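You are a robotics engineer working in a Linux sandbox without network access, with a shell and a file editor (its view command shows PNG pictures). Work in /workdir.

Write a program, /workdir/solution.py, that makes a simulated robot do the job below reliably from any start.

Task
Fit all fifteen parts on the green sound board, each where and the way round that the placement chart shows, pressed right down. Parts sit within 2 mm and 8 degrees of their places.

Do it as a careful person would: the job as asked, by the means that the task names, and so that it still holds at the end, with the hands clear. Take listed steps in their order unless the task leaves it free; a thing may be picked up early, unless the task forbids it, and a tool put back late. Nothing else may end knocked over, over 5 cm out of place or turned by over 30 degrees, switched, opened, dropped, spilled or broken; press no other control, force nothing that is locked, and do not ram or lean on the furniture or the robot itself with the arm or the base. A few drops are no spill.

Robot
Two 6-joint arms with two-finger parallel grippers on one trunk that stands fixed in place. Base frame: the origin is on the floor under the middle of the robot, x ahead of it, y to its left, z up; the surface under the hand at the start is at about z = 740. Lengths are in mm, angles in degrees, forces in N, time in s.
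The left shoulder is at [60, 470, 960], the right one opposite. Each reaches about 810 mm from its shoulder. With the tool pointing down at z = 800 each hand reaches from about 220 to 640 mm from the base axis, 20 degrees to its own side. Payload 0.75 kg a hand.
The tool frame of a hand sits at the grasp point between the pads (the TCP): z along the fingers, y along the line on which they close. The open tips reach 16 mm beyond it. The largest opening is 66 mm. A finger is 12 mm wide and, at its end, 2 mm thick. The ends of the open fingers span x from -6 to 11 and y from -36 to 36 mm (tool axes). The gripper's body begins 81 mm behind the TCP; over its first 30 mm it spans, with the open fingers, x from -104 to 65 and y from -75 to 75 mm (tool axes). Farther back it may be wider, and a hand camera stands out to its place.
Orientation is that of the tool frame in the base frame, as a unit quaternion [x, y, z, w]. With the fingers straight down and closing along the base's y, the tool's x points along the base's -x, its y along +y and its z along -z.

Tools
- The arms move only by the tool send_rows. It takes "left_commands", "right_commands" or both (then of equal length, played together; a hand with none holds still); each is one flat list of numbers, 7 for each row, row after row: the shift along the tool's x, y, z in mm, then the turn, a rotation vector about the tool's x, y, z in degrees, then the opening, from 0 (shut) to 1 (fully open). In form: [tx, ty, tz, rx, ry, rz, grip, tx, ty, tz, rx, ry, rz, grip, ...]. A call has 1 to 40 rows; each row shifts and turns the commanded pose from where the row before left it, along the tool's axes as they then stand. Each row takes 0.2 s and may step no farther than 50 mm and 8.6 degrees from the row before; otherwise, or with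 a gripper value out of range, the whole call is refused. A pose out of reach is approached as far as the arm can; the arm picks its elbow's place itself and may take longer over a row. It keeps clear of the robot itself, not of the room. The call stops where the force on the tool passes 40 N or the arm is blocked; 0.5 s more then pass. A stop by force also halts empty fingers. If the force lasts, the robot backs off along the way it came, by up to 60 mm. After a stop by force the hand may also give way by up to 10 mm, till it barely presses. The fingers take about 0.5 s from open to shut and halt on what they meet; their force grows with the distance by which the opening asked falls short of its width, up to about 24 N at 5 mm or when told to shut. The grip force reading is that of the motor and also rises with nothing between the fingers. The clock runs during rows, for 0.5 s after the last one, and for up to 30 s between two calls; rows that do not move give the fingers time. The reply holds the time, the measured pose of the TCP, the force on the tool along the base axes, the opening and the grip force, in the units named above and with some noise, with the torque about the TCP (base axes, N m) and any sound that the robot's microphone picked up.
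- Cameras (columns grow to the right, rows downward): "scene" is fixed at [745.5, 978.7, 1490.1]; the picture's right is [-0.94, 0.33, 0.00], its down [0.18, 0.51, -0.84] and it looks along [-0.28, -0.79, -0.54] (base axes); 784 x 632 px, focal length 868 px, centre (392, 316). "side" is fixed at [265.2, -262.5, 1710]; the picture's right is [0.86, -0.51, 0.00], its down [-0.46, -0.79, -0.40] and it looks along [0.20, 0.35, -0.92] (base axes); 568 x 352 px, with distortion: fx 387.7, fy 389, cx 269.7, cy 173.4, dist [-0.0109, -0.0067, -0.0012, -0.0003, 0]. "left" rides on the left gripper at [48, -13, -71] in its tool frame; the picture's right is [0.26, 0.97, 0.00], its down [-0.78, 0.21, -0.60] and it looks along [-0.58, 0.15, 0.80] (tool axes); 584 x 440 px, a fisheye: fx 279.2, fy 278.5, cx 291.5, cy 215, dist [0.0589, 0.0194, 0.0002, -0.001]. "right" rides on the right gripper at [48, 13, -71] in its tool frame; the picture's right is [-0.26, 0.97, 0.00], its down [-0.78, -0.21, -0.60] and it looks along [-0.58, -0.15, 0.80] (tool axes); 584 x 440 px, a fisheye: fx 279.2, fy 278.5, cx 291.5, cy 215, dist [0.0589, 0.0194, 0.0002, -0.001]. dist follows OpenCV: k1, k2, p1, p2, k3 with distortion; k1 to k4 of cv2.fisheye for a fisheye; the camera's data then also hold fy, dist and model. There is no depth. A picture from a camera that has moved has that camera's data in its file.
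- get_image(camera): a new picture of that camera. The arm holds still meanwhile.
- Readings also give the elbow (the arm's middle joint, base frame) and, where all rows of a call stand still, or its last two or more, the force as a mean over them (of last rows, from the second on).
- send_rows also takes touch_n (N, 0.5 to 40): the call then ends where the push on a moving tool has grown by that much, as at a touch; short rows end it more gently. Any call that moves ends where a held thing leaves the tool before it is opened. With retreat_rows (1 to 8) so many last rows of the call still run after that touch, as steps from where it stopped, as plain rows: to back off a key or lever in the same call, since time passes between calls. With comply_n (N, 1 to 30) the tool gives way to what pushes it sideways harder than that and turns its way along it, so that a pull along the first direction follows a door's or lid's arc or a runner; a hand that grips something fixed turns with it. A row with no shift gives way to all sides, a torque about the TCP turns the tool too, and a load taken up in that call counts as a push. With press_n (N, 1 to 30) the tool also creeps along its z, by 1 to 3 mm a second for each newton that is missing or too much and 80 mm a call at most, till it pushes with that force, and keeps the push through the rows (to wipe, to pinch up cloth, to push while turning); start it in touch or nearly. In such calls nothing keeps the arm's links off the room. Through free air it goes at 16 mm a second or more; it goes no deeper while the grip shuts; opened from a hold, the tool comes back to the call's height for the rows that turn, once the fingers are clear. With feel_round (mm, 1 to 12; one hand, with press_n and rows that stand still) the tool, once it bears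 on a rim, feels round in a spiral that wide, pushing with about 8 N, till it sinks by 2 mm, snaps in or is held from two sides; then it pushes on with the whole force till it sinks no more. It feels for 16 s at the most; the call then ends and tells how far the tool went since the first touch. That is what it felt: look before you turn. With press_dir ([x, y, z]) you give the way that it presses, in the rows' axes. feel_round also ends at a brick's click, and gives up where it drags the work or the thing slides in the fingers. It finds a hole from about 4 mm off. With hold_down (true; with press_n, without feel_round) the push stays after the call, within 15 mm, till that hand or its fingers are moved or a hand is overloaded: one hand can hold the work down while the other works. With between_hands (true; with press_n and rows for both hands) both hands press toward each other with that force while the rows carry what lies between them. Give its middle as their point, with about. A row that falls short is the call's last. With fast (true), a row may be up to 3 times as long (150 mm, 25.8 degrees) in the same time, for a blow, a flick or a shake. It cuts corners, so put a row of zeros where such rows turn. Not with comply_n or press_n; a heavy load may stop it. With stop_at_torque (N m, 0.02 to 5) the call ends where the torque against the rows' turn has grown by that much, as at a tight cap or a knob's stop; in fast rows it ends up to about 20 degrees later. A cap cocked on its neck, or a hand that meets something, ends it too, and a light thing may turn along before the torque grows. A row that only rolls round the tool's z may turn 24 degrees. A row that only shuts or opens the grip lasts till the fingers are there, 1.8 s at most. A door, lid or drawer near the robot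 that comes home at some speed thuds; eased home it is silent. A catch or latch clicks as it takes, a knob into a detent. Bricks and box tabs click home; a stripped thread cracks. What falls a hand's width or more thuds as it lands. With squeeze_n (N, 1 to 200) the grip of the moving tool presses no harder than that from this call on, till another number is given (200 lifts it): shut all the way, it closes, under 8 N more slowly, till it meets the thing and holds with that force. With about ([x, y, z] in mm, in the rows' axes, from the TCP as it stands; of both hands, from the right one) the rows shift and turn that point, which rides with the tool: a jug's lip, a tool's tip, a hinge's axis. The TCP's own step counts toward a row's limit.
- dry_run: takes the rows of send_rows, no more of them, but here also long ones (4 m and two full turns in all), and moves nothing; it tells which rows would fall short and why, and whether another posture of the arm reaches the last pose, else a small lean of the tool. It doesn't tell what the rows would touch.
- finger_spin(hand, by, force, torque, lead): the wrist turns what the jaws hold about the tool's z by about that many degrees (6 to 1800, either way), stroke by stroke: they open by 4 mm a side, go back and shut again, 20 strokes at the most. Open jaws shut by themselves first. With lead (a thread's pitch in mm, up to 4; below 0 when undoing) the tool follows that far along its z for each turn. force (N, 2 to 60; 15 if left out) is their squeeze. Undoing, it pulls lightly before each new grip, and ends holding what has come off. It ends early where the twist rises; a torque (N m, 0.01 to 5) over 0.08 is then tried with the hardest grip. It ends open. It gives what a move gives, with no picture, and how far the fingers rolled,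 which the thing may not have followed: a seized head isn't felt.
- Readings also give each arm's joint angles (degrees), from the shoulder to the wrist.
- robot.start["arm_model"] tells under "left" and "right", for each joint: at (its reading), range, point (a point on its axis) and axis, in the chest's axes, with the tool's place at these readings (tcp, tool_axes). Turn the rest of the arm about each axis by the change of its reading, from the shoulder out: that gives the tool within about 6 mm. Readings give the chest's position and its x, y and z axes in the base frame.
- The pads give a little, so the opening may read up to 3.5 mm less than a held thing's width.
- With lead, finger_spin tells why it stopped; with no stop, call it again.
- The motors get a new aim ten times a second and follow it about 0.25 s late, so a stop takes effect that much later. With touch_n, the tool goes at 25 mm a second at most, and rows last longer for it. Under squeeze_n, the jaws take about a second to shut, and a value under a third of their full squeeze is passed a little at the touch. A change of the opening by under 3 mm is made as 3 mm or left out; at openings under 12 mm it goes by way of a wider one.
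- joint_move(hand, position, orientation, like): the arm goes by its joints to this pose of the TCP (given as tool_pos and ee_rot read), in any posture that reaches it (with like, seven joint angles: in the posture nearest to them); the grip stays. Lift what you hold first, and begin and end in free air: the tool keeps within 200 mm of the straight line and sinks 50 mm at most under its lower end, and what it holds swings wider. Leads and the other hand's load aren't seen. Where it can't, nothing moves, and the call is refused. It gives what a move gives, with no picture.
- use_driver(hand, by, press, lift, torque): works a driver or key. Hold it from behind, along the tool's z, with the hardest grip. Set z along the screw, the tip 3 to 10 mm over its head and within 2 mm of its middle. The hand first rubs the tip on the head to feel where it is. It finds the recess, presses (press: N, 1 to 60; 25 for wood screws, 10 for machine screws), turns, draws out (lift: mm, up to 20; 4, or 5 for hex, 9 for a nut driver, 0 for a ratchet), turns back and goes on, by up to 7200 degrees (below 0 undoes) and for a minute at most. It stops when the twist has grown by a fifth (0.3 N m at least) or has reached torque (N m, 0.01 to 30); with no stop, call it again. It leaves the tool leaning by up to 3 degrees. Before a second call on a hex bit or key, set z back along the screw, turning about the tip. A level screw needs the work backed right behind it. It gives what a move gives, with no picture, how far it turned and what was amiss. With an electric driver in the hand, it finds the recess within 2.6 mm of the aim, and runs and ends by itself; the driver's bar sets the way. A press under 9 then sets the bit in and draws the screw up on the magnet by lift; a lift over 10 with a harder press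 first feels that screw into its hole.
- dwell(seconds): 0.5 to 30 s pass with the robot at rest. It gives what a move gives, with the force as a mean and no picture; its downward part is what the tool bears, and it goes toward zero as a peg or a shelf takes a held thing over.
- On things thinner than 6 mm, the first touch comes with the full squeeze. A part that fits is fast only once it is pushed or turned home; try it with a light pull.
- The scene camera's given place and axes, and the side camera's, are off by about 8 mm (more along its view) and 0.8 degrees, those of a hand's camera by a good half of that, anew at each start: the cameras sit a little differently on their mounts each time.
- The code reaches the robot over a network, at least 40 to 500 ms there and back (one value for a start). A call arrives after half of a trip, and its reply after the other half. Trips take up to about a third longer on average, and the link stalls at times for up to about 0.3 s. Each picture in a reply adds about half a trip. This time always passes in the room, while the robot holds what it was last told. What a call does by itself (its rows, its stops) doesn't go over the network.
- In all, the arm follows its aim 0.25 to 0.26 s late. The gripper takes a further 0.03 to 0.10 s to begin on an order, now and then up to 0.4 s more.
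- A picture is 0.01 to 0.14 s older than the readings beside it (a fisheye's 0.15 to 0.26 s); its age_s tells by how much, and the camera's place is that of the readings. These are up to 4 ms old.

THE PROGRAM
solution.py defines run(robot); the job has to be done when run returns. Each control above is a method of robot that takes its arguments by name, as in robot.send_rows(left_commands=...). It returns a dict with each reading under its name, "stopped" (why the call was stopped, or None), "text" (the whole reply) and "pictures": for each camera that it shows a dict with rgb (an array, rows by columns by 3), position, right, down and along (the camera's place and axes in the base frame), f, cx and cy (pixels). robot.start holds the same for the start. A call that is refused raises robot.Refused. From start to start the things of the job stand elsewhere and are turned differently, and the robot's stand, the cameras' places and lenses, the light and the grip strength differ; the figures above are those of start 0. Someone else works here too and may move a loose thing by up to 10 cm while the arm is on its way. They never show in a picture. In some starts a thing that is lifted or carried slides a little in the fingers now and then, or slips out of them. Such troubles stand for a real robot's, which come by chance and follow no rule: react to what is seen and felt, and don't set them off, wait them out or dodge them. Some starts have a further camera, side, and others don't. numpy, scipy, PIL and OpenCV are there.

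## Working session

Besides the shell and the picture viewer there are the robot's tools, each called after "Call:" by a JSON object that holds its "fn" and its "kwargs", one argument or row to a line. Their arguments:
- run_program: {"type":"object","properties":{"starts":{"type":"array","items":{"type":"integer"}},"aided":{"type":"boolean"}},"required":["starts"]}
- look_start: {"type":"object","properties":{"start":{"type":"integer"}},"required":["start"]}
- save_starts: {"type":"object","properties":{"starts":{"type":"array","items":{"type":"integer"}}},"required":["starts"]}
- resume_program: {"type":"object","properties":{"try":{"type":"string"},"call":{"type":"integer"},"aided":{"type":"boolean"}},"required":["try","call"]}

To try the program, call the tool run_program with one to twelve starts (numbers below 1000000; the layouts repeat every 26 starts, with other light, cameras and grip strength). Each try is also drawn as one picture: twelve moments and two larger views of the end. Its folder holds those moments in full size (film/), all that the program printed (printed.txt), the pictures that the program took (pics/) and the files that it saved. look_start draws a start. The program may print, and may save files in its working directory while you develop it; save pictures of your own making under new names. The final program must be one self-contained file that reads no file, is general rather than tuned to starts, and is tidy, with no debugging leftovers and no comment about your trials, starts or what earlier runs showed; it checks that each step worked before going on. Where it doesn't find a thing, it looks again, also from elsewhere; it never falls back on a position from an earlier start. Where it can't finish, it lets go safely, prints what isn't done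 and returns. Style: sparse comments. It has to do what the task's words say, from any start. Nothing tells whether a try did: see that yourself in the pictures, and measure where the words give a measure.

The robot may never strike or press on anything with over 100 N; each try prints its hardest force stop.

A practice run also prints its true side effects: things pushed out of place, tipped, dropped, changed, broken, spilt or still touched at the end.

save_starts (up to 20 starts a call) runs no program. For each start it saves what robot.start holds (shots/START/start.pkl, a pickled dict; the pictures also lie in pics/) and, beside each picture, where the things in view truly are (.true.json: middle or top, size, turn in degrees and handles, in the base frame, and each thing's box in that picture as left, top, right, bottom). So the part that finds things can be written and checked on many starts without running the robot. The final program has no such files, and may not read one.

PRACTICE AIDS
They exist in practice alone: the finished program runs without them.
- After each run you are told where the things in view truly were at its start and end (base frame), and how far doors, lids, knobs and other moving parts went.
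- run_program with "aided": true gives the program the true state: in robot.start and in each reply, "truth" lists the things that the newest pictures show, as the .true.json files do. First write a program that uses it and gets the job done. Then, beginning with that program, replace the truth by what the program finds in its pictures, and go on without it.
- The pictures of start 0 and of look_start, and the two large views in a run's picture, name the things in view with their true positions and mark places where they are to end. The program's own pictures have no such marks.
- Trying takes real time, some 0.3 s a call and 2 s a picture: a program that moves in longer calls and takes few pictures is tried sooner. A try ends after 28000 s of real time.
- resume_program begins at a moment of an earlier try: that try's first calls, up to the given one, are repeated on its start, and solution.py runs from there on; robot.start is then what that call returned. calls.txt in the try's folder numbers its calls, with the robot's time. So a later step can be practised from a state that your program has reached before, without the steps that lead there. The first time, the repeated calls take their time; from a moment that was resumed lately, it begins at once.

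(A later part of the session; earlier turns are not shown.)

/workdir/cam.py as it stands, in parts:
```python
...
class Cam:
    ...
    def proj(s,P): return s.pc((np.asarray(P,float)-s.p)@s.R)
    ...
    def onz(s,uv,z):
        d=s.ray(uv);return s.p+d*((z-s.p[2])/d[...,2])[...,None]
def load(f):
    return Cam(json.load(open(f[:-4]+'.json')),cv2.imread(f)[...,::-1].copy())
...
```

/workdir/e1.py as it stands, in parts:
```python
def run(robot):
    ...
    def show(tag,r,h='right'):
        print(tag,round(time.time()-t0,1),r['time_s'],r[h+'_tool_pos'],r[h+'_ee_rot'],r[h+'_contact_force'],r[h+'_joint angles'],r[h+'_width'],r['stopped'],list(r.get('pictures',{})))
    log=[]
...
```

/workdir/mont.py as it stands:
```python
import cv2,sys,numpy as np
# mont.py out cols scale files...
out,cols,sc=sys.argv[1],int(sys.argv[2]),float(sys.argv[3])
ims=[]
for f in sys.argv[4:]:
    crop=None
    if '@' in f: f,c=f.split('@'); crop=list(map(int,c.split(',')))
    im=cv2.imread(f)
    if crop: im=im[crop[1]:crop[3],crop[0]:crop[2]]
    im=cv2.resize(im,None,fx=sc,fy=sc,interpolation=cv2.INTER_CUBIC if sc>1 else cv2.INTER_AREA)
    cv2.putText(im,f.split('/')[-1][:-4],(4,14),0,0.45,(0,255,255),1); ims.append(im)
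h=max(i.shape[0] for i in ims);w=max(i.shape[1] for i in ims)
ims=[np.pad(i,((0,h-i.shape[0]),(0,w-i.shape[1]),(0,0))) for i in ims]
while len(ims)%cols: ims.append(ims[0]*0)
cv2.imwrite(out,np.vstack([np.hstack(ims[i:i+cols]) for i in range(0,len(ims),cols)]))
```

View /workdir/pics/m.png

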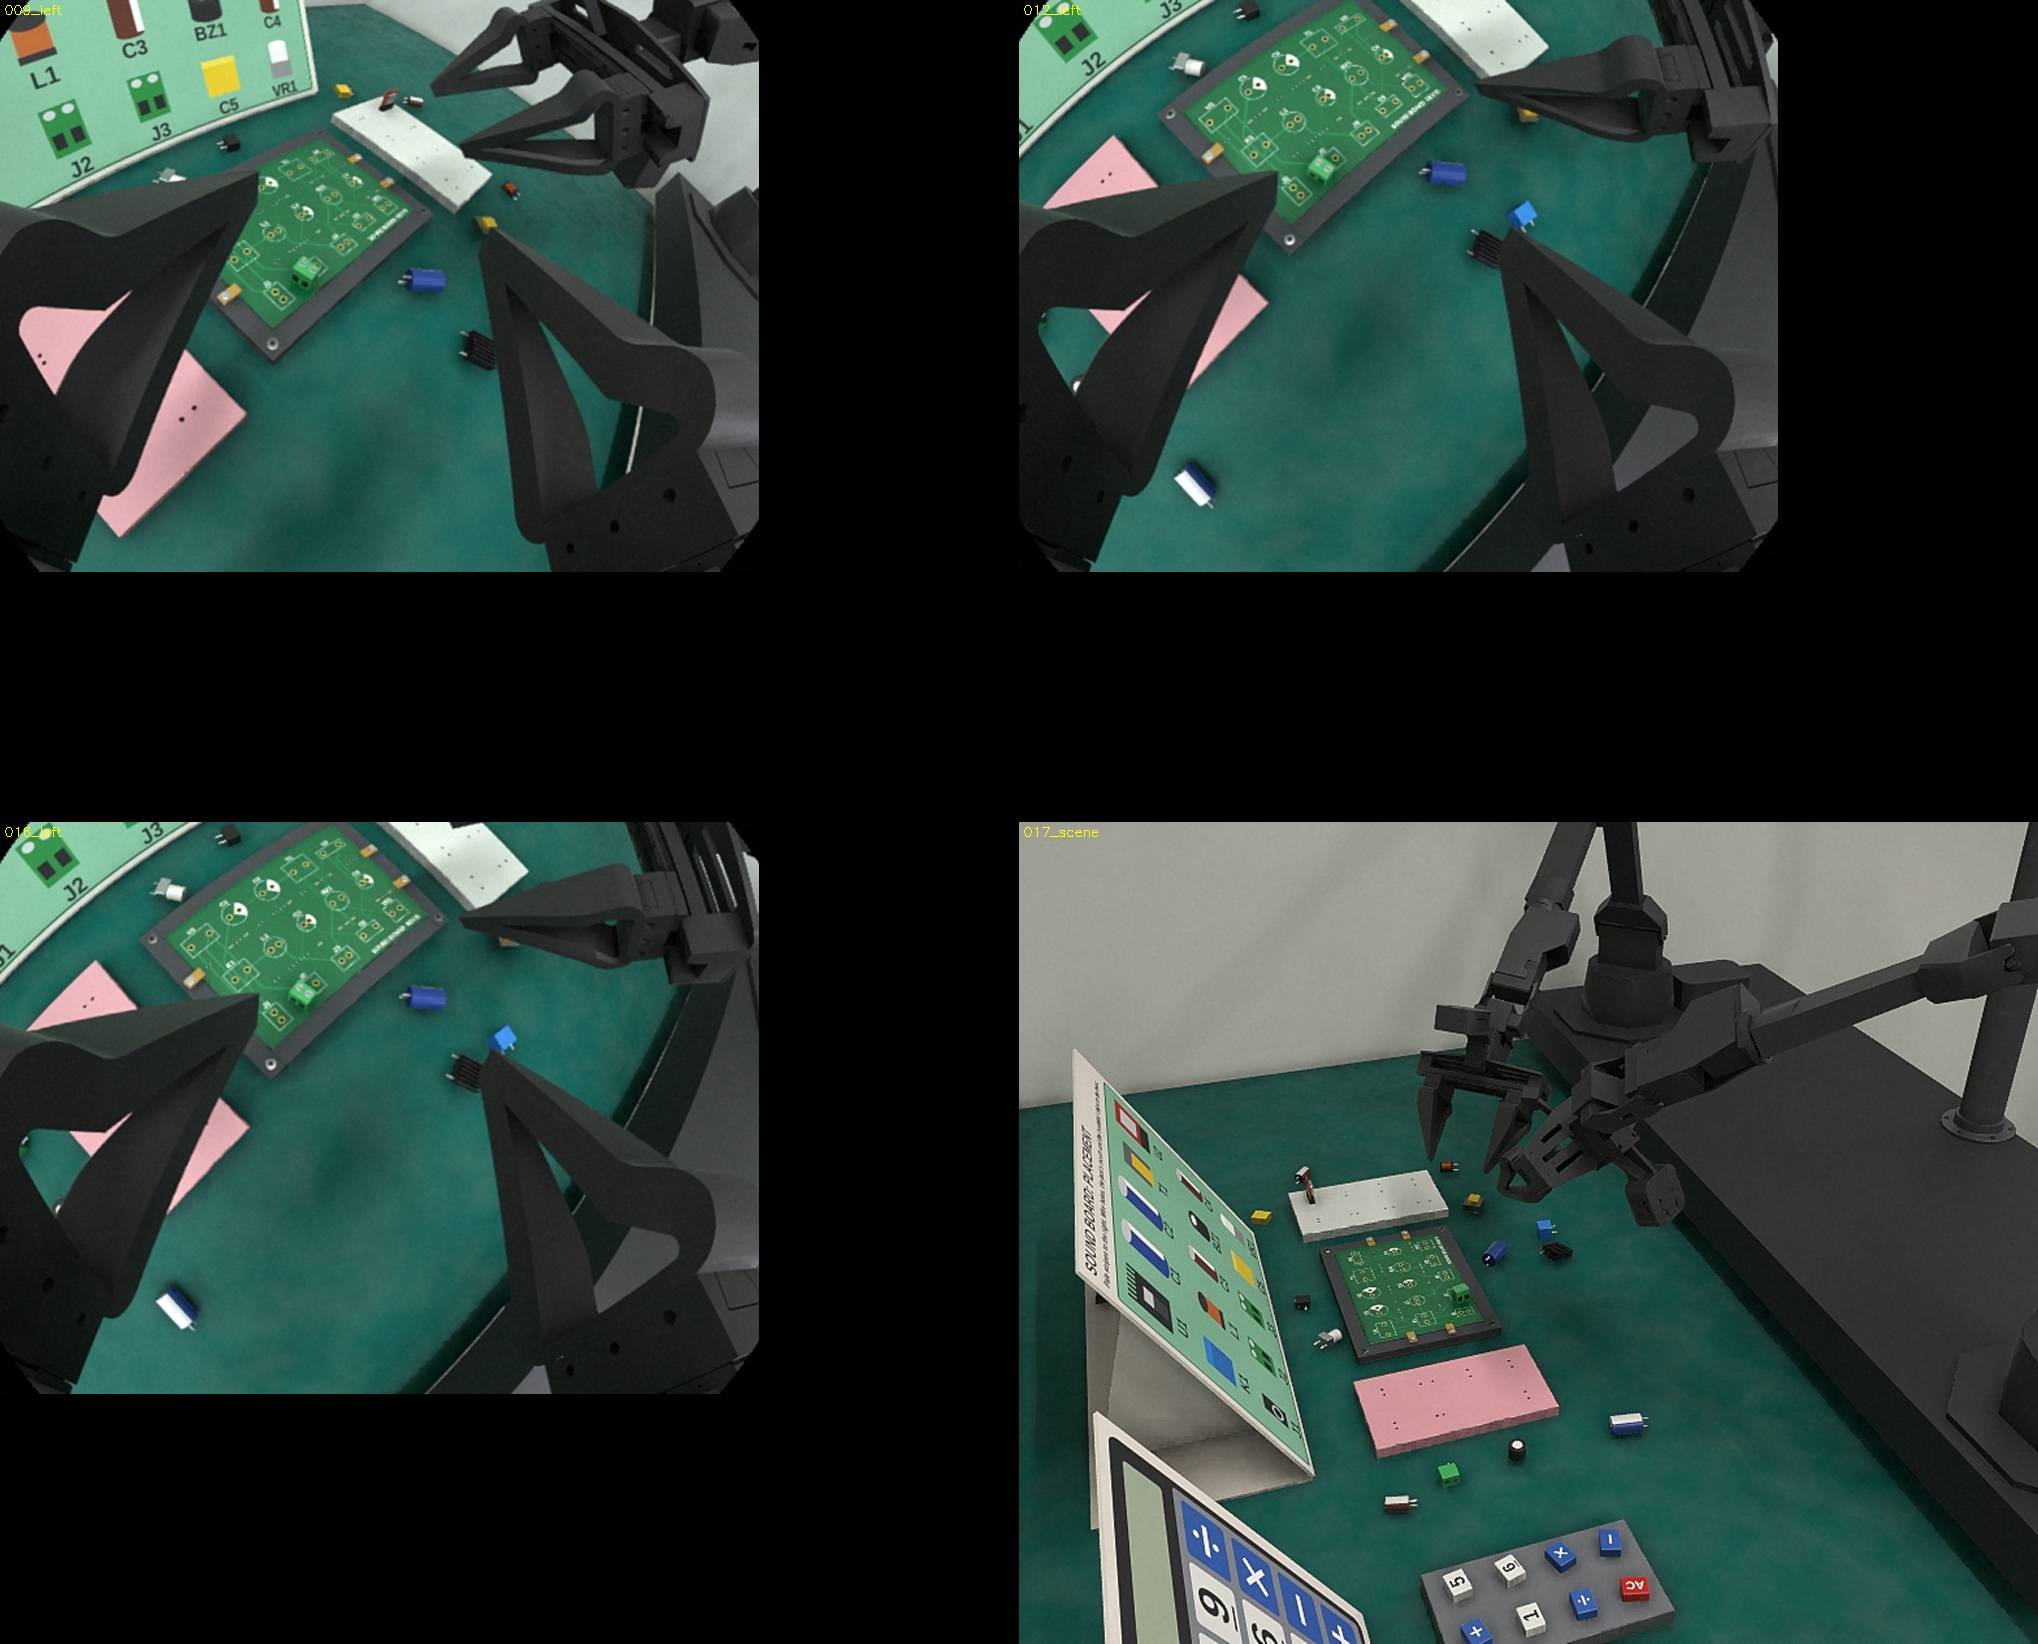

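```bash
cd /workdir; cat > crops.py <<'E'
from cam import *
import pickle,glob
L=pickle.load(open('runs/006_start0/log.pkl','rb'))
ims=[]
for tag,r,p in L:
    if tag in('grip','board'): continue
    d=list(p['pictures'].values())[0]; c=Cam(d)
    T=[t for t in p['truth'] if t['name']==tag] if isinstance(p['truth'],list) else [t for t in p['truth']['things'] if t['name']==tag]
    if not T: continue
    t=min(T,key=lambda t:np.linalg.norm(np.array(t['centre'])-c.p))
    b=t['box']; u,v=(b[0]+b[2])//2,(b[1]+b[3])//2
    im=np.pad(c.rgb,((60,60),(60,60),(0,0)))[v+10:v+110,u+10:u+110]
    im=(255*(im/255.)**0.7).astype(np.uint8)
    im=cv2.resize(im[...,::-1],None,fx=2.4,fy=2.4,interpolation=cv2.INTER_CUBIC)
    cv2.putText(im,tag,(3,12),0,0.45,(0,255,255),1); ims.append(im)
while len(ims)%8: ims.append(ims[0]*0)
cv2.imwrite('pics/m.png',np.vstack([np.hstack(ims[i:i+8]) for i in range(0,len(ims),8)]))
E
python3 crops.py
```

```text
Traceback (most recent call last):
  File "/workdir/crops.py", line 11, in <module>
    b=t['box']; u,v=(b[0]+b[2])//2,(b[1]+b[3])//2
      ~^^^^^^^
KeyError: 'box'
```

View /workdir/pics/m.png

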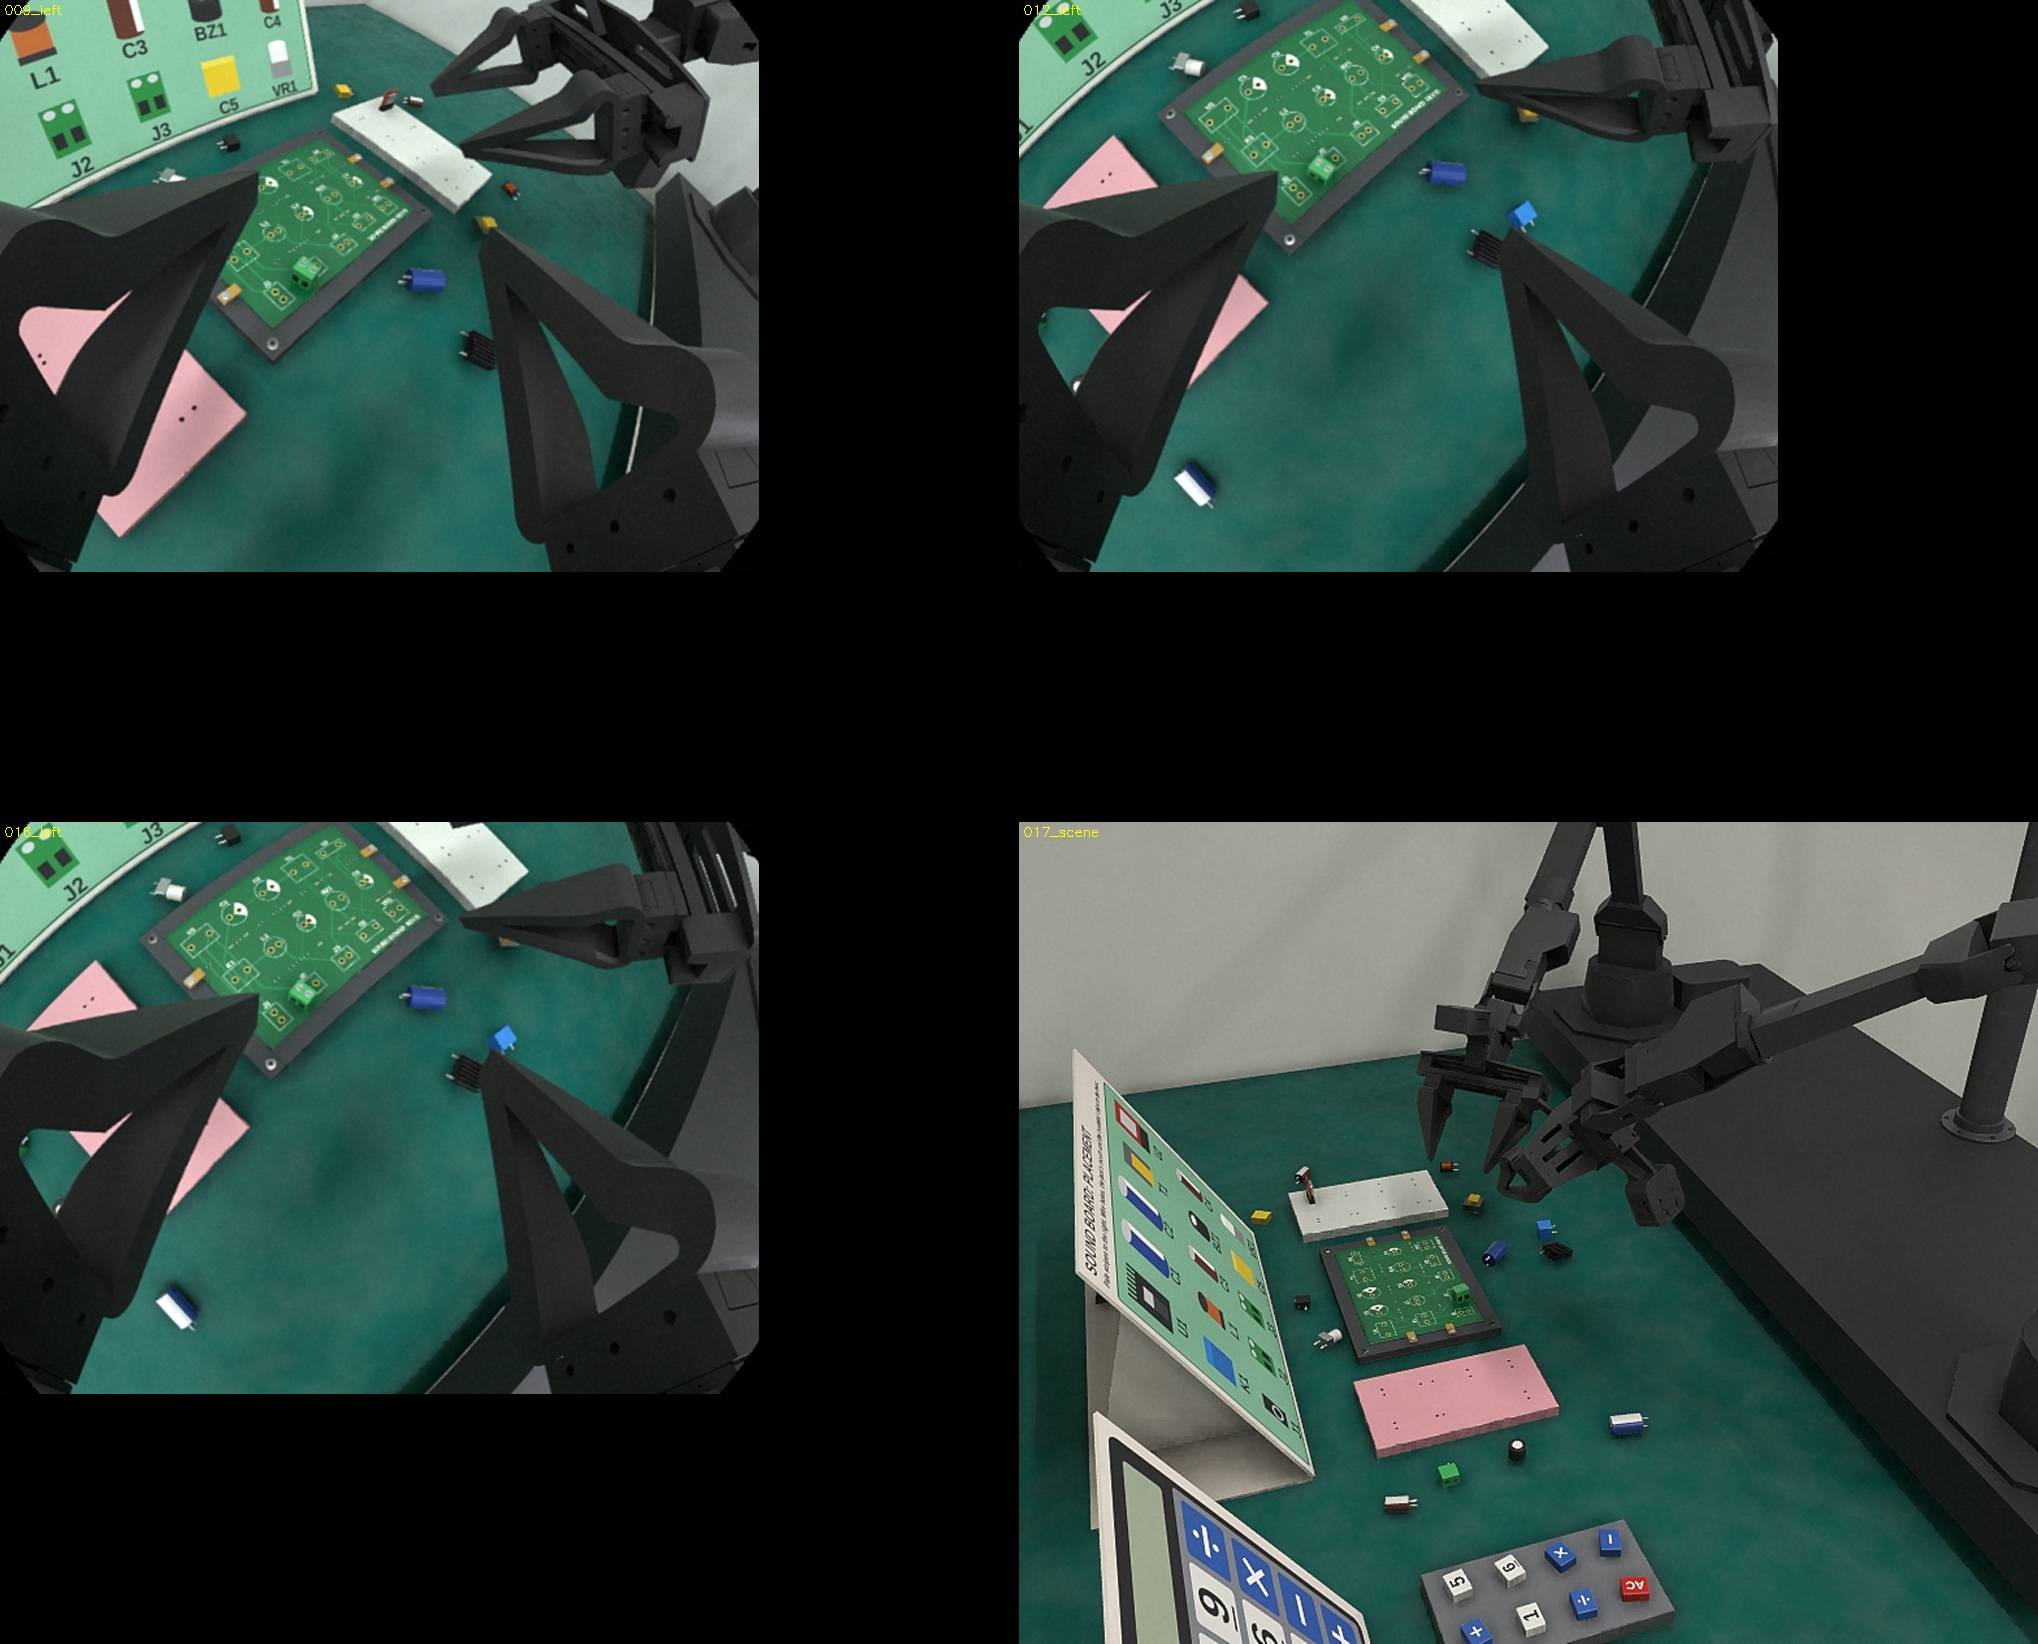

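```bash
cd /workdir; sed -i "s/b=t\['box'\]; u,v=(b\[0\]+b\[2\])\/\/2,(b\[1\]+b\[3\])\/\/2/u,v=np.clip(c.proj(t['centre']),0,[583,439]).astype(int)/; s/\[v+10:v+110,u+10:u+110\]/[v:v+120,u:u+120]/; s/fx=2.4,fy=2.4/fx=2,fy=2/" crops.py; python3 crops.py && echo ok
```

```text
ok
```

View /workdir/pics/m.png

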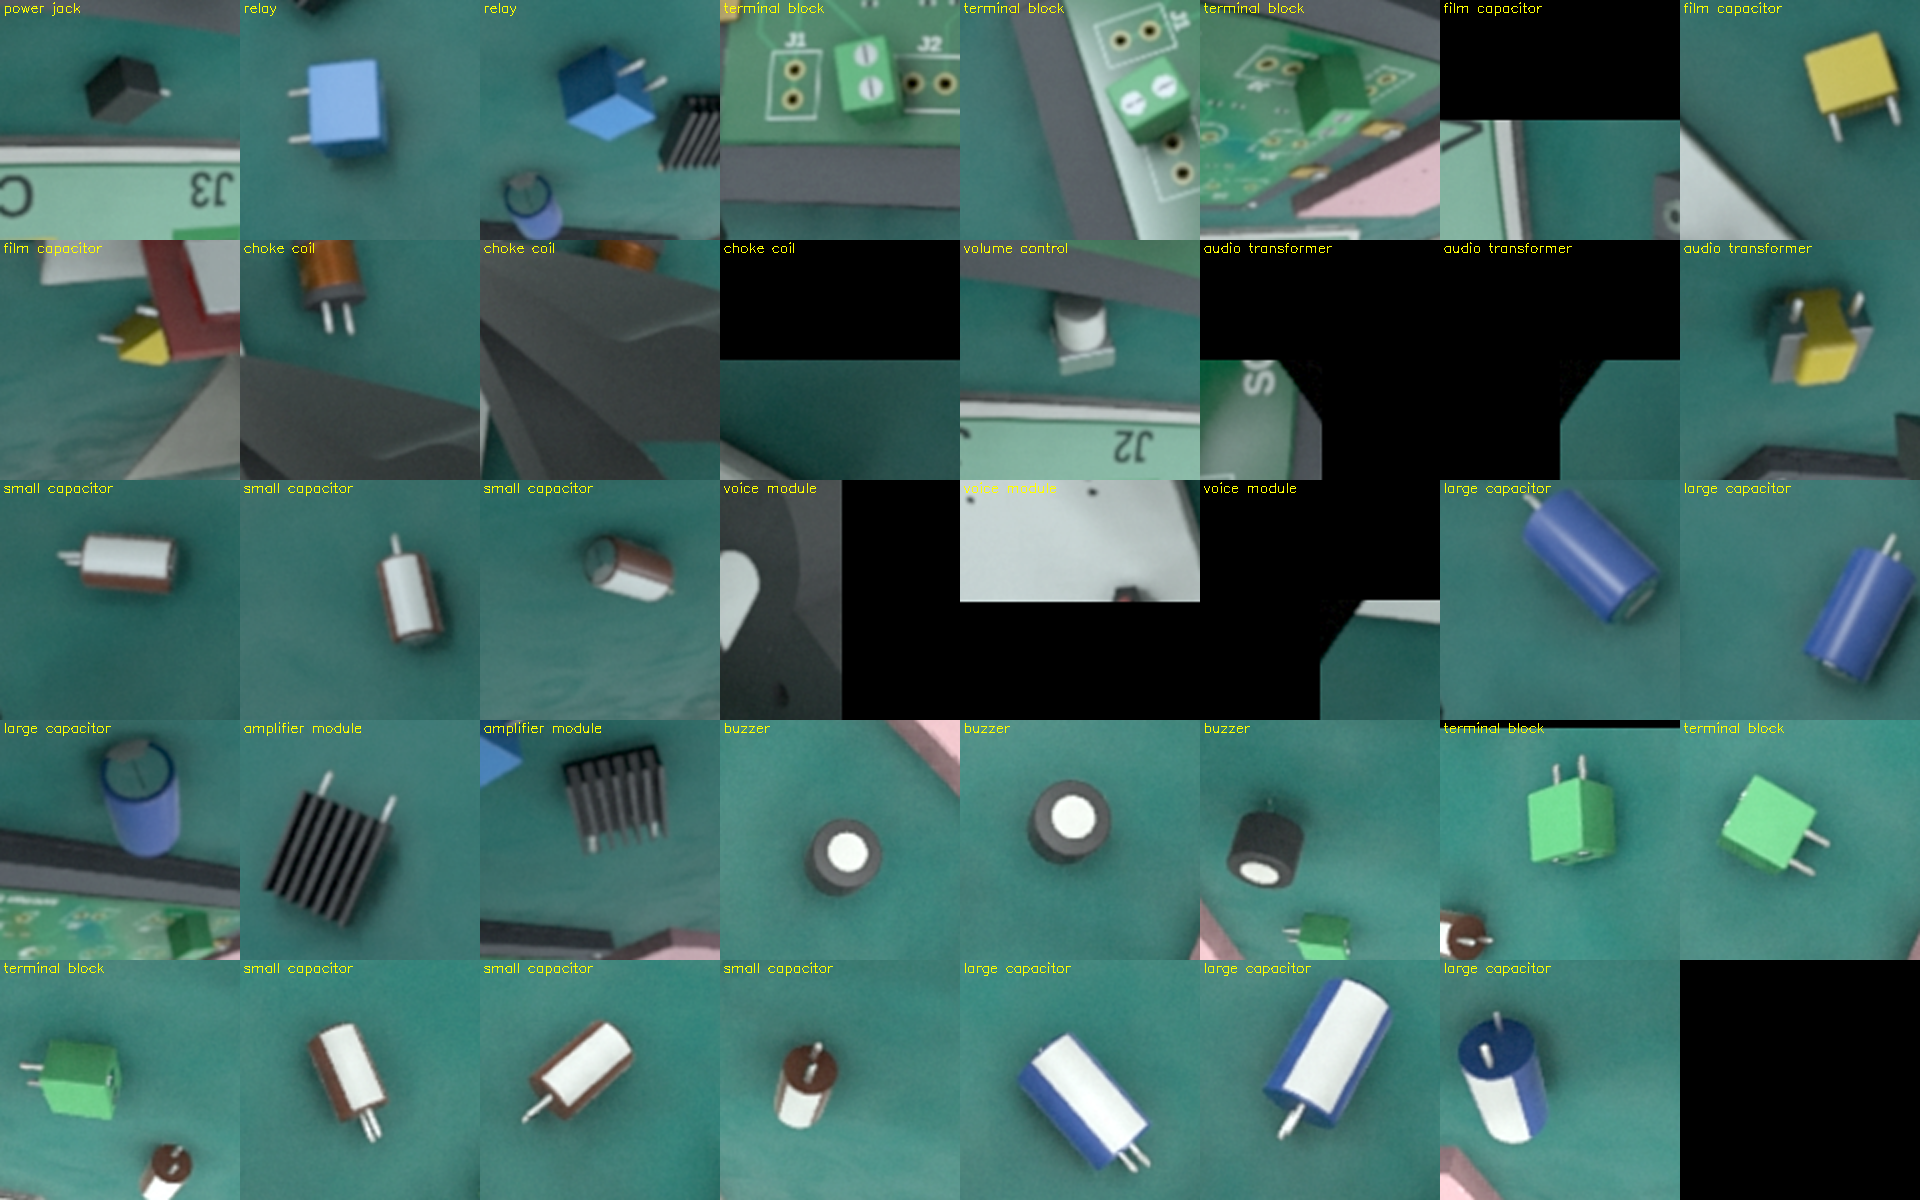

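```bash
cd /workdir; cat > ba.py <<'E'
from cam import *
import glob,pickle
from scipy.optimize import least_squares
from scipy import ndimage as ni
px={'U1':(1005,728,1053,728),'C1':(1108,726,1137,725),'C2':(1204,724,1233,723),'T1':(1300,721,1341,720),'U2':(1401,719,1456,717),
'K1':(1025,852,1058,852),'L1':(1123,851,1145,851),'C3':(1218,851,1236,851),'BZ1':(1310,850,1340,850),'C4':(1414,850,1432,849),
'J1':(1037,960,1037,982),'J2':(1121,972,1143,972),'J3':(1221,973,1243,973),'C5':(1305,959,1348,959),'VR1':(1410,957,1440,957)}
H=np.array([[(v[i]-1227)/3,-(v[i+1]-845)/3] for v in px.values() for i in (0,2)])
def holes(c):
    g=c.rgb[...,:2].astype(np.float32).mean(-1); r=c.rgb[...,0].astype(np.float32)
    best=None
    out=[]
    for s in (1.2,1.7,2.4):
        L=ni.gaussian_laplace(r,s)*s*s
        best=L if best is None else np.maximum(best,L)
    m=(best==ni.maximum_filter(best,5))&(best>9)
    for v,u in zip(*np.nonzero(m)):
        if 2<u<580 and 2<v<436:
            L=best
            du=0.5*(L[v,u-1]-L[v,u+1])/(L[v,u-1]-2*L[v,u]+L[v,u+1]);dv=0.5*(L[v-1,u]-L[v+1,u])/(L[v-1,u]-2*L[v,u]+L[v+1,u])
            out.append((u+du,v+dv))
    return np.array(out)
B=np.array([[0,1,0],[-1,0,0],[0,0,1.]]); b0=np.array([522,-20,754.])
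def P3(H): return np.c_[H,np.zeros(len(H))]@B.T+b0
def mv(c,x):
    import copy; d=copy.copy(c); d.p=c.p+x[:3]; d.R=Rot.from_rotvec(np.radians(x[3:])).as_matrix()@c.R; return d
fs=[f'runs/005_start0/pics/{n}_right.png' for n in('002','020','024','027','029','031')]+[f'runs/006_start0/pics/{n}.png' for n in('009_left','012_left','016_left','023_right','026_right','030_right','033_right','037_right','040_right','044_right','061_right','064_right')]
obs=[]
rng=np.random.default_rng(0)
for f in fs:
    c=load(f); D=holes(c); best=(0,)
    G=c.onz(D,754)[:,:2]; W=P3(H)[:,:2]
    cand=(G[:,None]-W[None]).reshape(-1,2); cand=cand[np.linalg.norm(cand,axis=1)<22]
    sc=[(np.linalg.norm(G[:,None]-W[None]-t,axis=2).min(0)<2.5).sum() for t in cand]
    for t in cand[np.argsort(sc)[-6:]]:
        x=np.r_[-t,0,0,0,0]
        for th in (8,6,5,4,3,2,1.5):
            uv=mv(c,x).proj(P3(H)); d=np.linalg.norm(uv[:,None]-D[None],axis=2); j=d.argmin(1); ok=d.min(1)<th
            if ok.sum()<6: break
            x=least_squares(lambda x:np.r_[(mv(c,x).proj(P3(H[ok]))-D[j[ok]]).ravel(),x[:3]/30,x[3:]/10],x,loss='soft_l1').x
        if ok.sum()>best[0]: best=(ok.sum(),x,ok,D[j])
    print(f[-22:],best[0],best[1].round(1))
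    if best[0]>=12: obs.append((c,)+best[1:])
def res(z):
    Hh=z[:60].reshape(30,2); r=[]
    for i,(c,x,ok,D) in enumerate(obs):
        r.append((mv(c,z[60+6*i:66+6*i]).proj(P3(Hh[ok]))-D[ok]).ravel())
    r.append([100*(Hh[:,0].mean()-H[:,0].mean()),100*(Hh[:,1].mean()-H[:,1].mean()),100*(Hh[0,1]-Hh[9,1]),100*((Hh[8,0]+Hh[9,0]-Hh[0,0]-Hh[1,0])/2-132)])
    return np.concatenate(r)
s=least_squares(res,np.r_[H.ravel(),np.concatenate([o[1] for o in obs])],loss='soft_l1',f_scale=0.3)
Hh=s.x[:60].reshape(15,2,2); print('rms',np.sqrt((s.fun**2).mean()))
for k,h in zip(px,Hh): print(k,h.mean(0).round(2),(h[1]-h[0]).round(2))
print(s.x[60:].reshape(-1,6).round(1))
E
python3 ba.py
```

```text
rt0/pics/002_right.png 19 [-5.1  3.5 -2.1  2.1  1.  -0.1]
rt0/pics/020_right.png 16 [-14.6   8.2  -9.1   0.   -3.2  -1. ]
rt0/pics/024_right.png 28 [-8.7 15.1 -2.2 -1.  -1.1  0.4]
rt0/pics/027_right.png 26 [-6.   8.9  0.3 -0.   0.1  0. ]
rt0/pics/029_right.png 19 [-5.3  1.7  0.3  0.6 -0.5  0.4]
rt0/pics/031_right.png 10 [-0.7  8.  -0.4  2.3  1.   0.3]
art0/pics/009_left.png 11 [  5.9  -2.3 -33.1  -4.1  -4.6  -0.4]
art0/pics/012_left.png 12 [-28.6   2.4  -4.4   0.3  -3.1   0.4]
art0/pics/016_left.png 12 [ -3.6  11.6 -12.3  -2.4   1.4  -1. ]
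rt0/pics/023_right.png 26 [-5.   8.7 -2.4 -0.   0.6 -0.2]
rt0/pics/026_right.png 17 [-1.1  9.8 -0.8  0.4  0.1 -0.7]
rt0/pics/030_right.png 22 [-5.8  1.2 -2.5  1.  -1.2 -0.2]
rt0/pics/033_right.png 12 [ 7.3  3.3 -6.4  5.4  1.2  1. ]
rt0/pics/037_right.png 8 [ 9.1 -4.6  0.1  2.4  2.4  1.7]
rt0/pics/040_right.png 12 [-11.2   5.   -1.8   0.1   0.3  -1. ]
rt0/pics/044_right.png 7 [19.1 -3.6  1.3  1.1  2.5  1.3]
rt0/pics/061_right.png 8 [-12.2   3.9  -4.9   0.3  -2.9   0.7]
rt0/pics/064_right.png 19 [-9.1  1.1  4.2 -1.6  1.2 -0.3]
rms 0.43138876870887277
U1 [-66.24  40.28] [ 1.693e+01 -1.000e-02]
C1 [-34.16  40.26] [ 9.58 -0.02]
C2 [-1.95 40.28] [9.6  0.03]
T1 [31.38 40.25] [ 1.334e+01 -1.000e-02]
U2 [65.76 40.27] [17.23  0.02]
K1 [-62.62  -1.4 ] [11.3  -0.02]
L1 [-30.56  -1.47] [ 7.56 -0.02]
C3 [ 0.84 -1.5 ] [ 5.83 -0.  ]
BZ1 [33.07 -1.64] [9.53 0.04]
C4 [64.75 -1.76] [ 6.01 -0.05]
J1 [-64.67 -42.05] [-0.03 -7.56]
J2 [-31.65 -42.21] [ 7.55 -0.03]
J3 [  2.38 -42.38] [ 7.57 -0.02]
C5 [ 33.8 -37.8] [14.28 -0.13]
VR1 [ 65.53 -37.8 ] [9.71 0.05]
[[ -4.6  -1.3  -2.    3.3   1.1   0.1]
 [-13.5   3.1  -7.5   1.8  -2.7  -0.7]
 [ -0.6   2.5  -1.8   2.8   1.3   0.3]
 [ -1.2   1.1   0.3   2.9   2.   -0. ]
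 [ -1.1  -3.2   2.9   2.7   1.1  -0.2]
 [-22.2  -2.4   5.2   1.7  -1.4   0.2]
 [ -0.2  11.2  -6.1  -1.8   2.3  -1.3]
 [ -0.6   0.9  -1.7   2.6   2.2  -0. ]
 [  2.    2.8   0.2   2.9   1.4  -0.4]
 [ -0.6  -3.2   3.    2.8   1.2  -0.3]
 [  7.4   1.8  -7.7   6.3   1.4   0.4]
 [-11.8   4.3  -1.1   0.5   0.4  -1. ]
 [ -5.6  -5.3   5.9   1.    2.7  -0.2]]
```

```bash
cd /workdir; cat >> ba.py <<'E'
H=Hh.reshape(30,2); X=s.x[60:].reshape(-1,6)
def cent(c,P):
    # dark-centre location in a rectified patch
    g=np.arange(-3,3.01,.15); U,V=np.meshgrid(g,g)
    out=[];ok=[]
    for h in P:
        uv=c.proj(P3(np.c_[U.ravel()+h[0],V.ravel()+h[1]])).astype(np.float32).reshape(len(g),len(g),2)
        im=cv2.remap(c.rgb[...,0].astype(np.float32),uv[...,0],uv[...,1],cv2.INTER_CUBIC)
        gg=np.arange(-2.1,2.11,.15);r=np.hypot(*np.meshgrid(gg,gg)); T=(np.exp(-((r-1.9)/.7)**2)-np.exp(-(r/1.0)**2)).astype(np.float32)
        M=cv2.matchTemplate(im,T,cv2.TM_CCOEFF_NORMED); v,u=np.unravel_index(M.argmax(),M.shape)
        good=M.max()>0.7 and 0<u<M.shape[1]-1 and 0<v<M.shape[0]-1
        d=np.zeros(2)
        if good:
            d=(np.array([u+0.5*(M[v,u-1]-M[v,u+1])/(M[v,u-1]-2*M[v,u]+M[v,u+1]),v+0.5*(M[v-1,u]-M[v+1,u])/(M[v-1,u]-2*M[v,u]+M[v+1,u])])-6)*.15
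        out.append(c.proj(P3((h+d)[None]))[0]);ok.append(good)
    return np.array(ok),np.array(out)
for it in range(3):
    obs=[(o[0],x)+cent(mv(o[0],x),H) for o,x in zip(obs,X)]
    obs=[o for o in obs if o[2].sum()>=10]
    s=least_squares(res,np.r_[H.ravel(),np.concatenate([o[1] for o in obs])],loss='cauchy',f_scale=0.2,x_scale='jac')
    H=s.x[:60].reshape(30,2);X=s.x[60:].reshape(-1,6); print('rms',np.sqrt((s.fun**2).mean()),np.median(abs(s.fun)),[o[2].sum() for o in obs])
Hh=H.reshape(15,2,2)
for k,h in zip(px,Hh): print(k,h.mean(0).round(2),(h[1]-h[0]).round(2),(h.mean(0)/0.95).round(2))
print(X.round(1))
pickle.dump((H,[mv(o[0],x) for o,x in zip(obs,X)]),open('ba.pkl','wb'))
E
python3 ba.py | tail -32
```

```text
 [  2.    2.8   0.2   2.9   1.4  -0.4]
 [ -0.6  -3.2   3.    2.8   1.2  -0.3]
 [  7.4   1.8  -7.7   6.3   1.4   0.4]
 [-11.8   4.3  -1.1   0.5   0.4  -1. ]
 [ -5.6  -5.3   5.9   1.    2.7  -0.2]]
rms 0.05336433799715305 0.030433533671271107 [np.int64(25), np.int64(10), np.int64(27), np.int64(24), np.int64(21), np.int64(25), np.int64(16), np.int64(22), np.int64(18)]
rms 0.05653675932932676 0.030358277339161077 [np.int64(25), np.int64(27), np.int64(27), np.int64(24), np.int64(21), np.int64(25), np.int64(16), np.int64(22), np.int64(18)]
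rms 0.05715610324567511 0.030359389705552076 [np.int64(25), np.int64(28), np.int64(27), np.int64(24), np.int64(21), np.int64(25), np.int64(16), np.int64(22), np.int64(18)]
U1 [-66.57  40.23] [17.12 -0.02] [-70.07  42.35]
C1 [-34.28  40.23] [9.5 0. ] [-36.08  42.35]
C2 [-1.97 40.24] [ 9.48 -0.01] [-2.08 42.36]
T1 [31.26 40.23] [ 1.325e+01 -1.000e-02] [32.91 42.35]
U2 [65.43 40.24] [17.09  0.  ] [68.88 42.36]
K1 [-62.73  -1.57] [1.139e+01 1.000e-02] [-66.03  -1.65]
L1 [-30.44  -1.54] [7.59 0.02] [-32.04  -1.62]
C3 [ 0.9  -1.51] [5.67 0.01] [ 0.94 -1.59]
BZ1 [33.18 -1.52] [9.5  0.02] [34.92 -1.6 ]
C4 [64.47 -1.52] [5.68 0.01] [67.87 -1.6 ]
J1 [-64.55 -42.37] [ 0.02 -7.59] [-67.95 -44.6 ]
J2 [-31.39 -42.35] [ 7.68 -0.02] [-33.05 -44.58]
J3 [  2.82 -42.33] [ 7.6 -0. ] [  2.96 -44.56]
C5 [ 34.12 -37.58] [14.22 -0.02] [ 35.91 -39.56]
VR1 [ 65.43 -37.55] [9.48 0.02] [ 68.87 -39.53]
[[-4.9 -3.  -2.8  3.6  0.9  0.5]
 [-5.9 -3.1 -2.3  3.5  0.7  0.4]
 [-0.4 -0.1 -2.1  3.5  1.4  0.5]
 [-1.2 -0.5 -0.1  3.5  2.   0.3]
 [-1.2 -4.3  3.1  3.1  1.2 -0.1]
 [-0.4 -0.9 -2.   3.1  2.2  0.3]
 [ 2.3  0.8 -0.2  3.6  1.5 -0.1]
 [-0.3 -4.6  3.7  3.2  1.4 -0.1]
 [-5.6 -7.2  5.8  1.6  2.8  0.1]]
```

```bash
cd /workdir; cat > board0.py <<'E'
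from cam import *
import copy
from scipy.optimize import least_squares
SLOT={'U1':(-70,44,18),'C1':(-36,44,10),'C2':(-2,44,10),'T1':(33,44,14),'U2':(69,44,18),'K1':(-66,0,12),'L1':(-32,0,8),'C3':(1,0,6),'BZ1':(35,0,10),'C4':(68,0,6),'J1':(-68,-43,8),'J2':(-33,-43,8),'J3':(3,-43,8),'C5':(36,-38,15),'VR1':(69,-38,10)}
HO=np.array([[x+(0 if k=='J1' else s*p/2),y-(s*p/2 if k=='J1' else 0),0] for k,(x,y,p) in SLOT.items() for s in(-1,1)])
B=np.array([[0,1,0],[-1,0,0],[0,0,1.]]); b0=np.array([522,-20,754.])
def mv(c,x):
    d=copy.copy(c); d.p=c.p+x[:3]; d.R=Rot.from_rotvec(np.radians(x[3:])).as_matrix()@c.R; return d
def cent(c,P,rad=3):
    g=np.arange(-rad-2.1,rad+2.11,.15); U,V=np.meshgrid(g,g)
    gg=np.arange(-2.1,2.11,.15);r=np.hypot(*np.meshgrid(gg,gg)); T=(np.exp(-((r-2.0)/.7)**2)-np.exp(-(r/1.0)**2)).astype(np.float32)
    out=[];ok=[];R=c.rgb[...,0].astype(np.float32)
    for h in P:
        uv=c.proj(np.stack([U+h[0],V+h[1],U*0],-1)).astype(np.float32)
        M=cv2.matchTemplate(cv2.remap(R,uv[...,0],uv[...,1],cv2.INTER_CUBIC),T,cv2.TM_CCOEFF_NORMED); v,u=np.unravel_index(M.argmax(),M.shape)
        good=M.max()>0.68 and 0<u<M.shape[1]-1 and 0<v<M.shape[0]-1
        d=np.zeros(3)
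        if good: d[:2]=(np.array([u+0.5*(M[v,u-1]-M[v,u+1])/(M[v,u-1]-2*M[v,u]+M[v,u+1]),v+0.5*(M[v-1,u]-M[v+1,u])/(M[v-1,u]-2*M[v,u]+M[v+1,u])])-(len(M)-1)/2)*.15
        out.append(c.proj(h+d));ok.append(good)
    return np.array(ok),np.array(out)
def toboard(c):
    c=copy.copy(c); c.p=(c.p-b0)@B; c.R=B.T@c.R; return c
def locate(c):
    """c in board frame (rough) -> refined"""
    g=np.arange(-2.1,2.11,.5);r=np.hypot(*np.meshgrid(g,g)); T=(np.exp(-((r-2.0)/.7)**2)-np.exp(-(r/1.0)**2)).astype(np.float32)
    best=(0,c)
    for dz in (-6,0,6,12):
        c1=mv(c,np.array([0,0,dz,0,0,0.]))
        X,Y=np.meshgrid(np.arange(-110,110.1,.5),np.arange(-85,85.1,.5))
        uv=c1.proj(np.stack([X,Y,X*0],-1)).astype(np.float32)
        M=cv2.matchTemplate(cv2.remap(c.rgb[...,0].astype(np.float32),uv[...,0],uv[...,1],cv2.INTER_LINEAR),T,cv2.TM_CCOEFF_NORMED)
        pk=(M==cv2.dilate(M,np.ones((7,7))))&(M>0.65); v,u=np.nonzero(pk); G=np.c_[X[v+4,u+4],Y[v+4,u+4],u*0]
        if len(G)<4: continue
        D=c1.proj(G); cand=(G[:,None]-HO[None]).reshape(-1,3); cand=cand[np.linalg.norm(cand,axis=1)<25]
        if not len(cand): continue
        sc=[np.exp(-(np.linalg.norm(G[:,None]-HO[None]-t,axis=2).min(0)/2.5)**2).sum() for t in cand]
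        t=cand[np.argmax(sc)]; x=np.r_[-t,0,0,0]
        for th in (3,3,2.5,2,1.5,1):
            G2=mv(c1,x).onz(D,0); d=np.linalg.norm(HO[:,None]-G2[None],axis=2); j=d.argmin(1); ok=d.min(1)<th
            if ok.sum()<5: break
            x=least_squares(lambda x:np.r_[(mv(c1,x).proj(HO[ok])-D[j[ok]]).ravel(),x[:3]/30,x[3:]/10],x,loss='soft_l1').x
        if ok.sum()>best[0]: best=(ok.sum(),mv(c1,x))
    c=best[1]
    if best[0]<6: return None,0,0
    for it in range(2):
        ok,D=cent(c,HO,1)
        if ok.sum()<5: return None,0,0
        s=least_squares(lambda x:(mv(c,x).proj(HO[ok])-D[ok]).ravel(),np.zeros(6),loss='cauchy',f_scale=.3); c=mv(c,s.x)
    return c,ok.sum(),np.sqrt((s.fun**2).mean())
def orthob(c,x0,x1,y0,y1,z,sc):
    X,Y=np.meshgrid(np.arange(x0,x1,1/sc),np.arange(y1,y0,-1/sc))
    uv=c.proj(np.stack([X,Y,X*0+z],-1)).astype(np.float32)
    return cv2.remap(c.rgb,uv[...,0],uv[...,1],cv2.INTER_CUBIC)
E
cat > t1.py <<'E'
from board0 import *
import glob
fs=[f'runs/005_start0/pics/{n}_right.png' for n in('002','020','024','027','029','031')]+[f'runs/006_start0/pics/{n}.png' for n in('009_left','012_left','016_left','023_right','026_right','030_right','033_right','037_right','040_right','044_right','061_right','064_right')]
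cs={}
for f in fs:
    c0=toboard(load(f)); c,n,e=locate(c0)
    if c is None: print(f,'none'); continue
    print(f[-14:],n,round(e,2),(c.p-c0.p).round(1),np.degrees(Rot.from_matrix(c.R@c0.R.T).as_rotvec()).round(1),c.p.round()); cs[f[-13:-4].strip('/')]=c
ims=[orthob(cs[k],-260,260,-100,110,z,3) for k,z in(('024_right',0),('016_left',0))]
cv2.imwrite('pics/m.png',np.vstack(ims)[...,::-1])
E
python3 t1.py
```

```text
/002_right.png 28 0.1 [  2.7 -10.6   6.7] [-0.9  3.5  0.4] [  -0. -140.  186.]
/020_right.png 30 0.09 [  3.1 -10.6   5.1] [-0.7  3.5  0.4] [   2. -122.  145.]
/024_right.png 27 0.07 [0.6 0.6 7.6] [-1.5  3.4  0.5] [ 14. -17. 190.]
/027_right.png 24 0.05 [ 1.2 -0.7  7.2] [-2.   3.4  0.2] [ 16. -23. 144.]
/029_right.png 21 0.06 [ 2.7 -0.5 10.3] [-1.2  3.1 -0.1] [-31. -20. 141.]
/031_right.png 25 0.06 [ 1.  -0.7  7.7] [-1.6  3.5 -0.2] [ 66. -25. 126.]
runs/006_start0/pics/009_left.png none
s/012_left.png 12 0.4 [-18.4  -9.1 -31.2] [ 1.2 -4.8  1.1] [-131. -117.  229.]
s/016_left.png 11 0.24 [-19.8 -11.2 -33.8] [ 1.9 -5.   0.8] [-132. -119.  227.]
/023_right.png 25 0.06 [ 1.7 -1.5  6.1] [-2.2  3.1  0.3] [ 18. -52. 158.]
/026_right.png 17 0.07 [-0.   0.3  7. ] [-1.5  3.6 -0.1] [ 15. -71. 142.]
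/030_right.png 22 0.07 [ 3.  -1.6 11.1] [-1.5  3.2 -0.1] [-32. -56. 147.]
/033_right.png 24 0.09 [0.4 1.3 8.3] [-0.9  3.7 -0.5] [ 66. -30. 126.]
/037_right.png 25 0.06 [11.1  2.5 14.9] [ 1.3  1.5 -3.3] [ 72.  -5. 133.]
/040_right.png 21 0.07 [  3.1 -11.7   3.5] [-1.5  3.1  0.2] [  -6. -128.   74.]
/044_right.png 22 0.1 [11.9  1.8  5.3] [ 1.4  2.8 -2.8] [ 80. -66.  74.]
/061_right.png 20 0.07 [ 1.8 -2.3  7.6] [-2.2  2.9  0.1] [-19. -84. 134.]
/064_right.png 18 0.05 [ 7.1 -6.4 12.7] [-2.8  1.6  0.1] [ -0. -47. 135.]
```

```bash
cd /workdir; P=runs/006_start0/pics; python3 mont.py pics/m.png 2 1.6 $P/068_right.png $P/044_right.png
```

```text
(no output)
```

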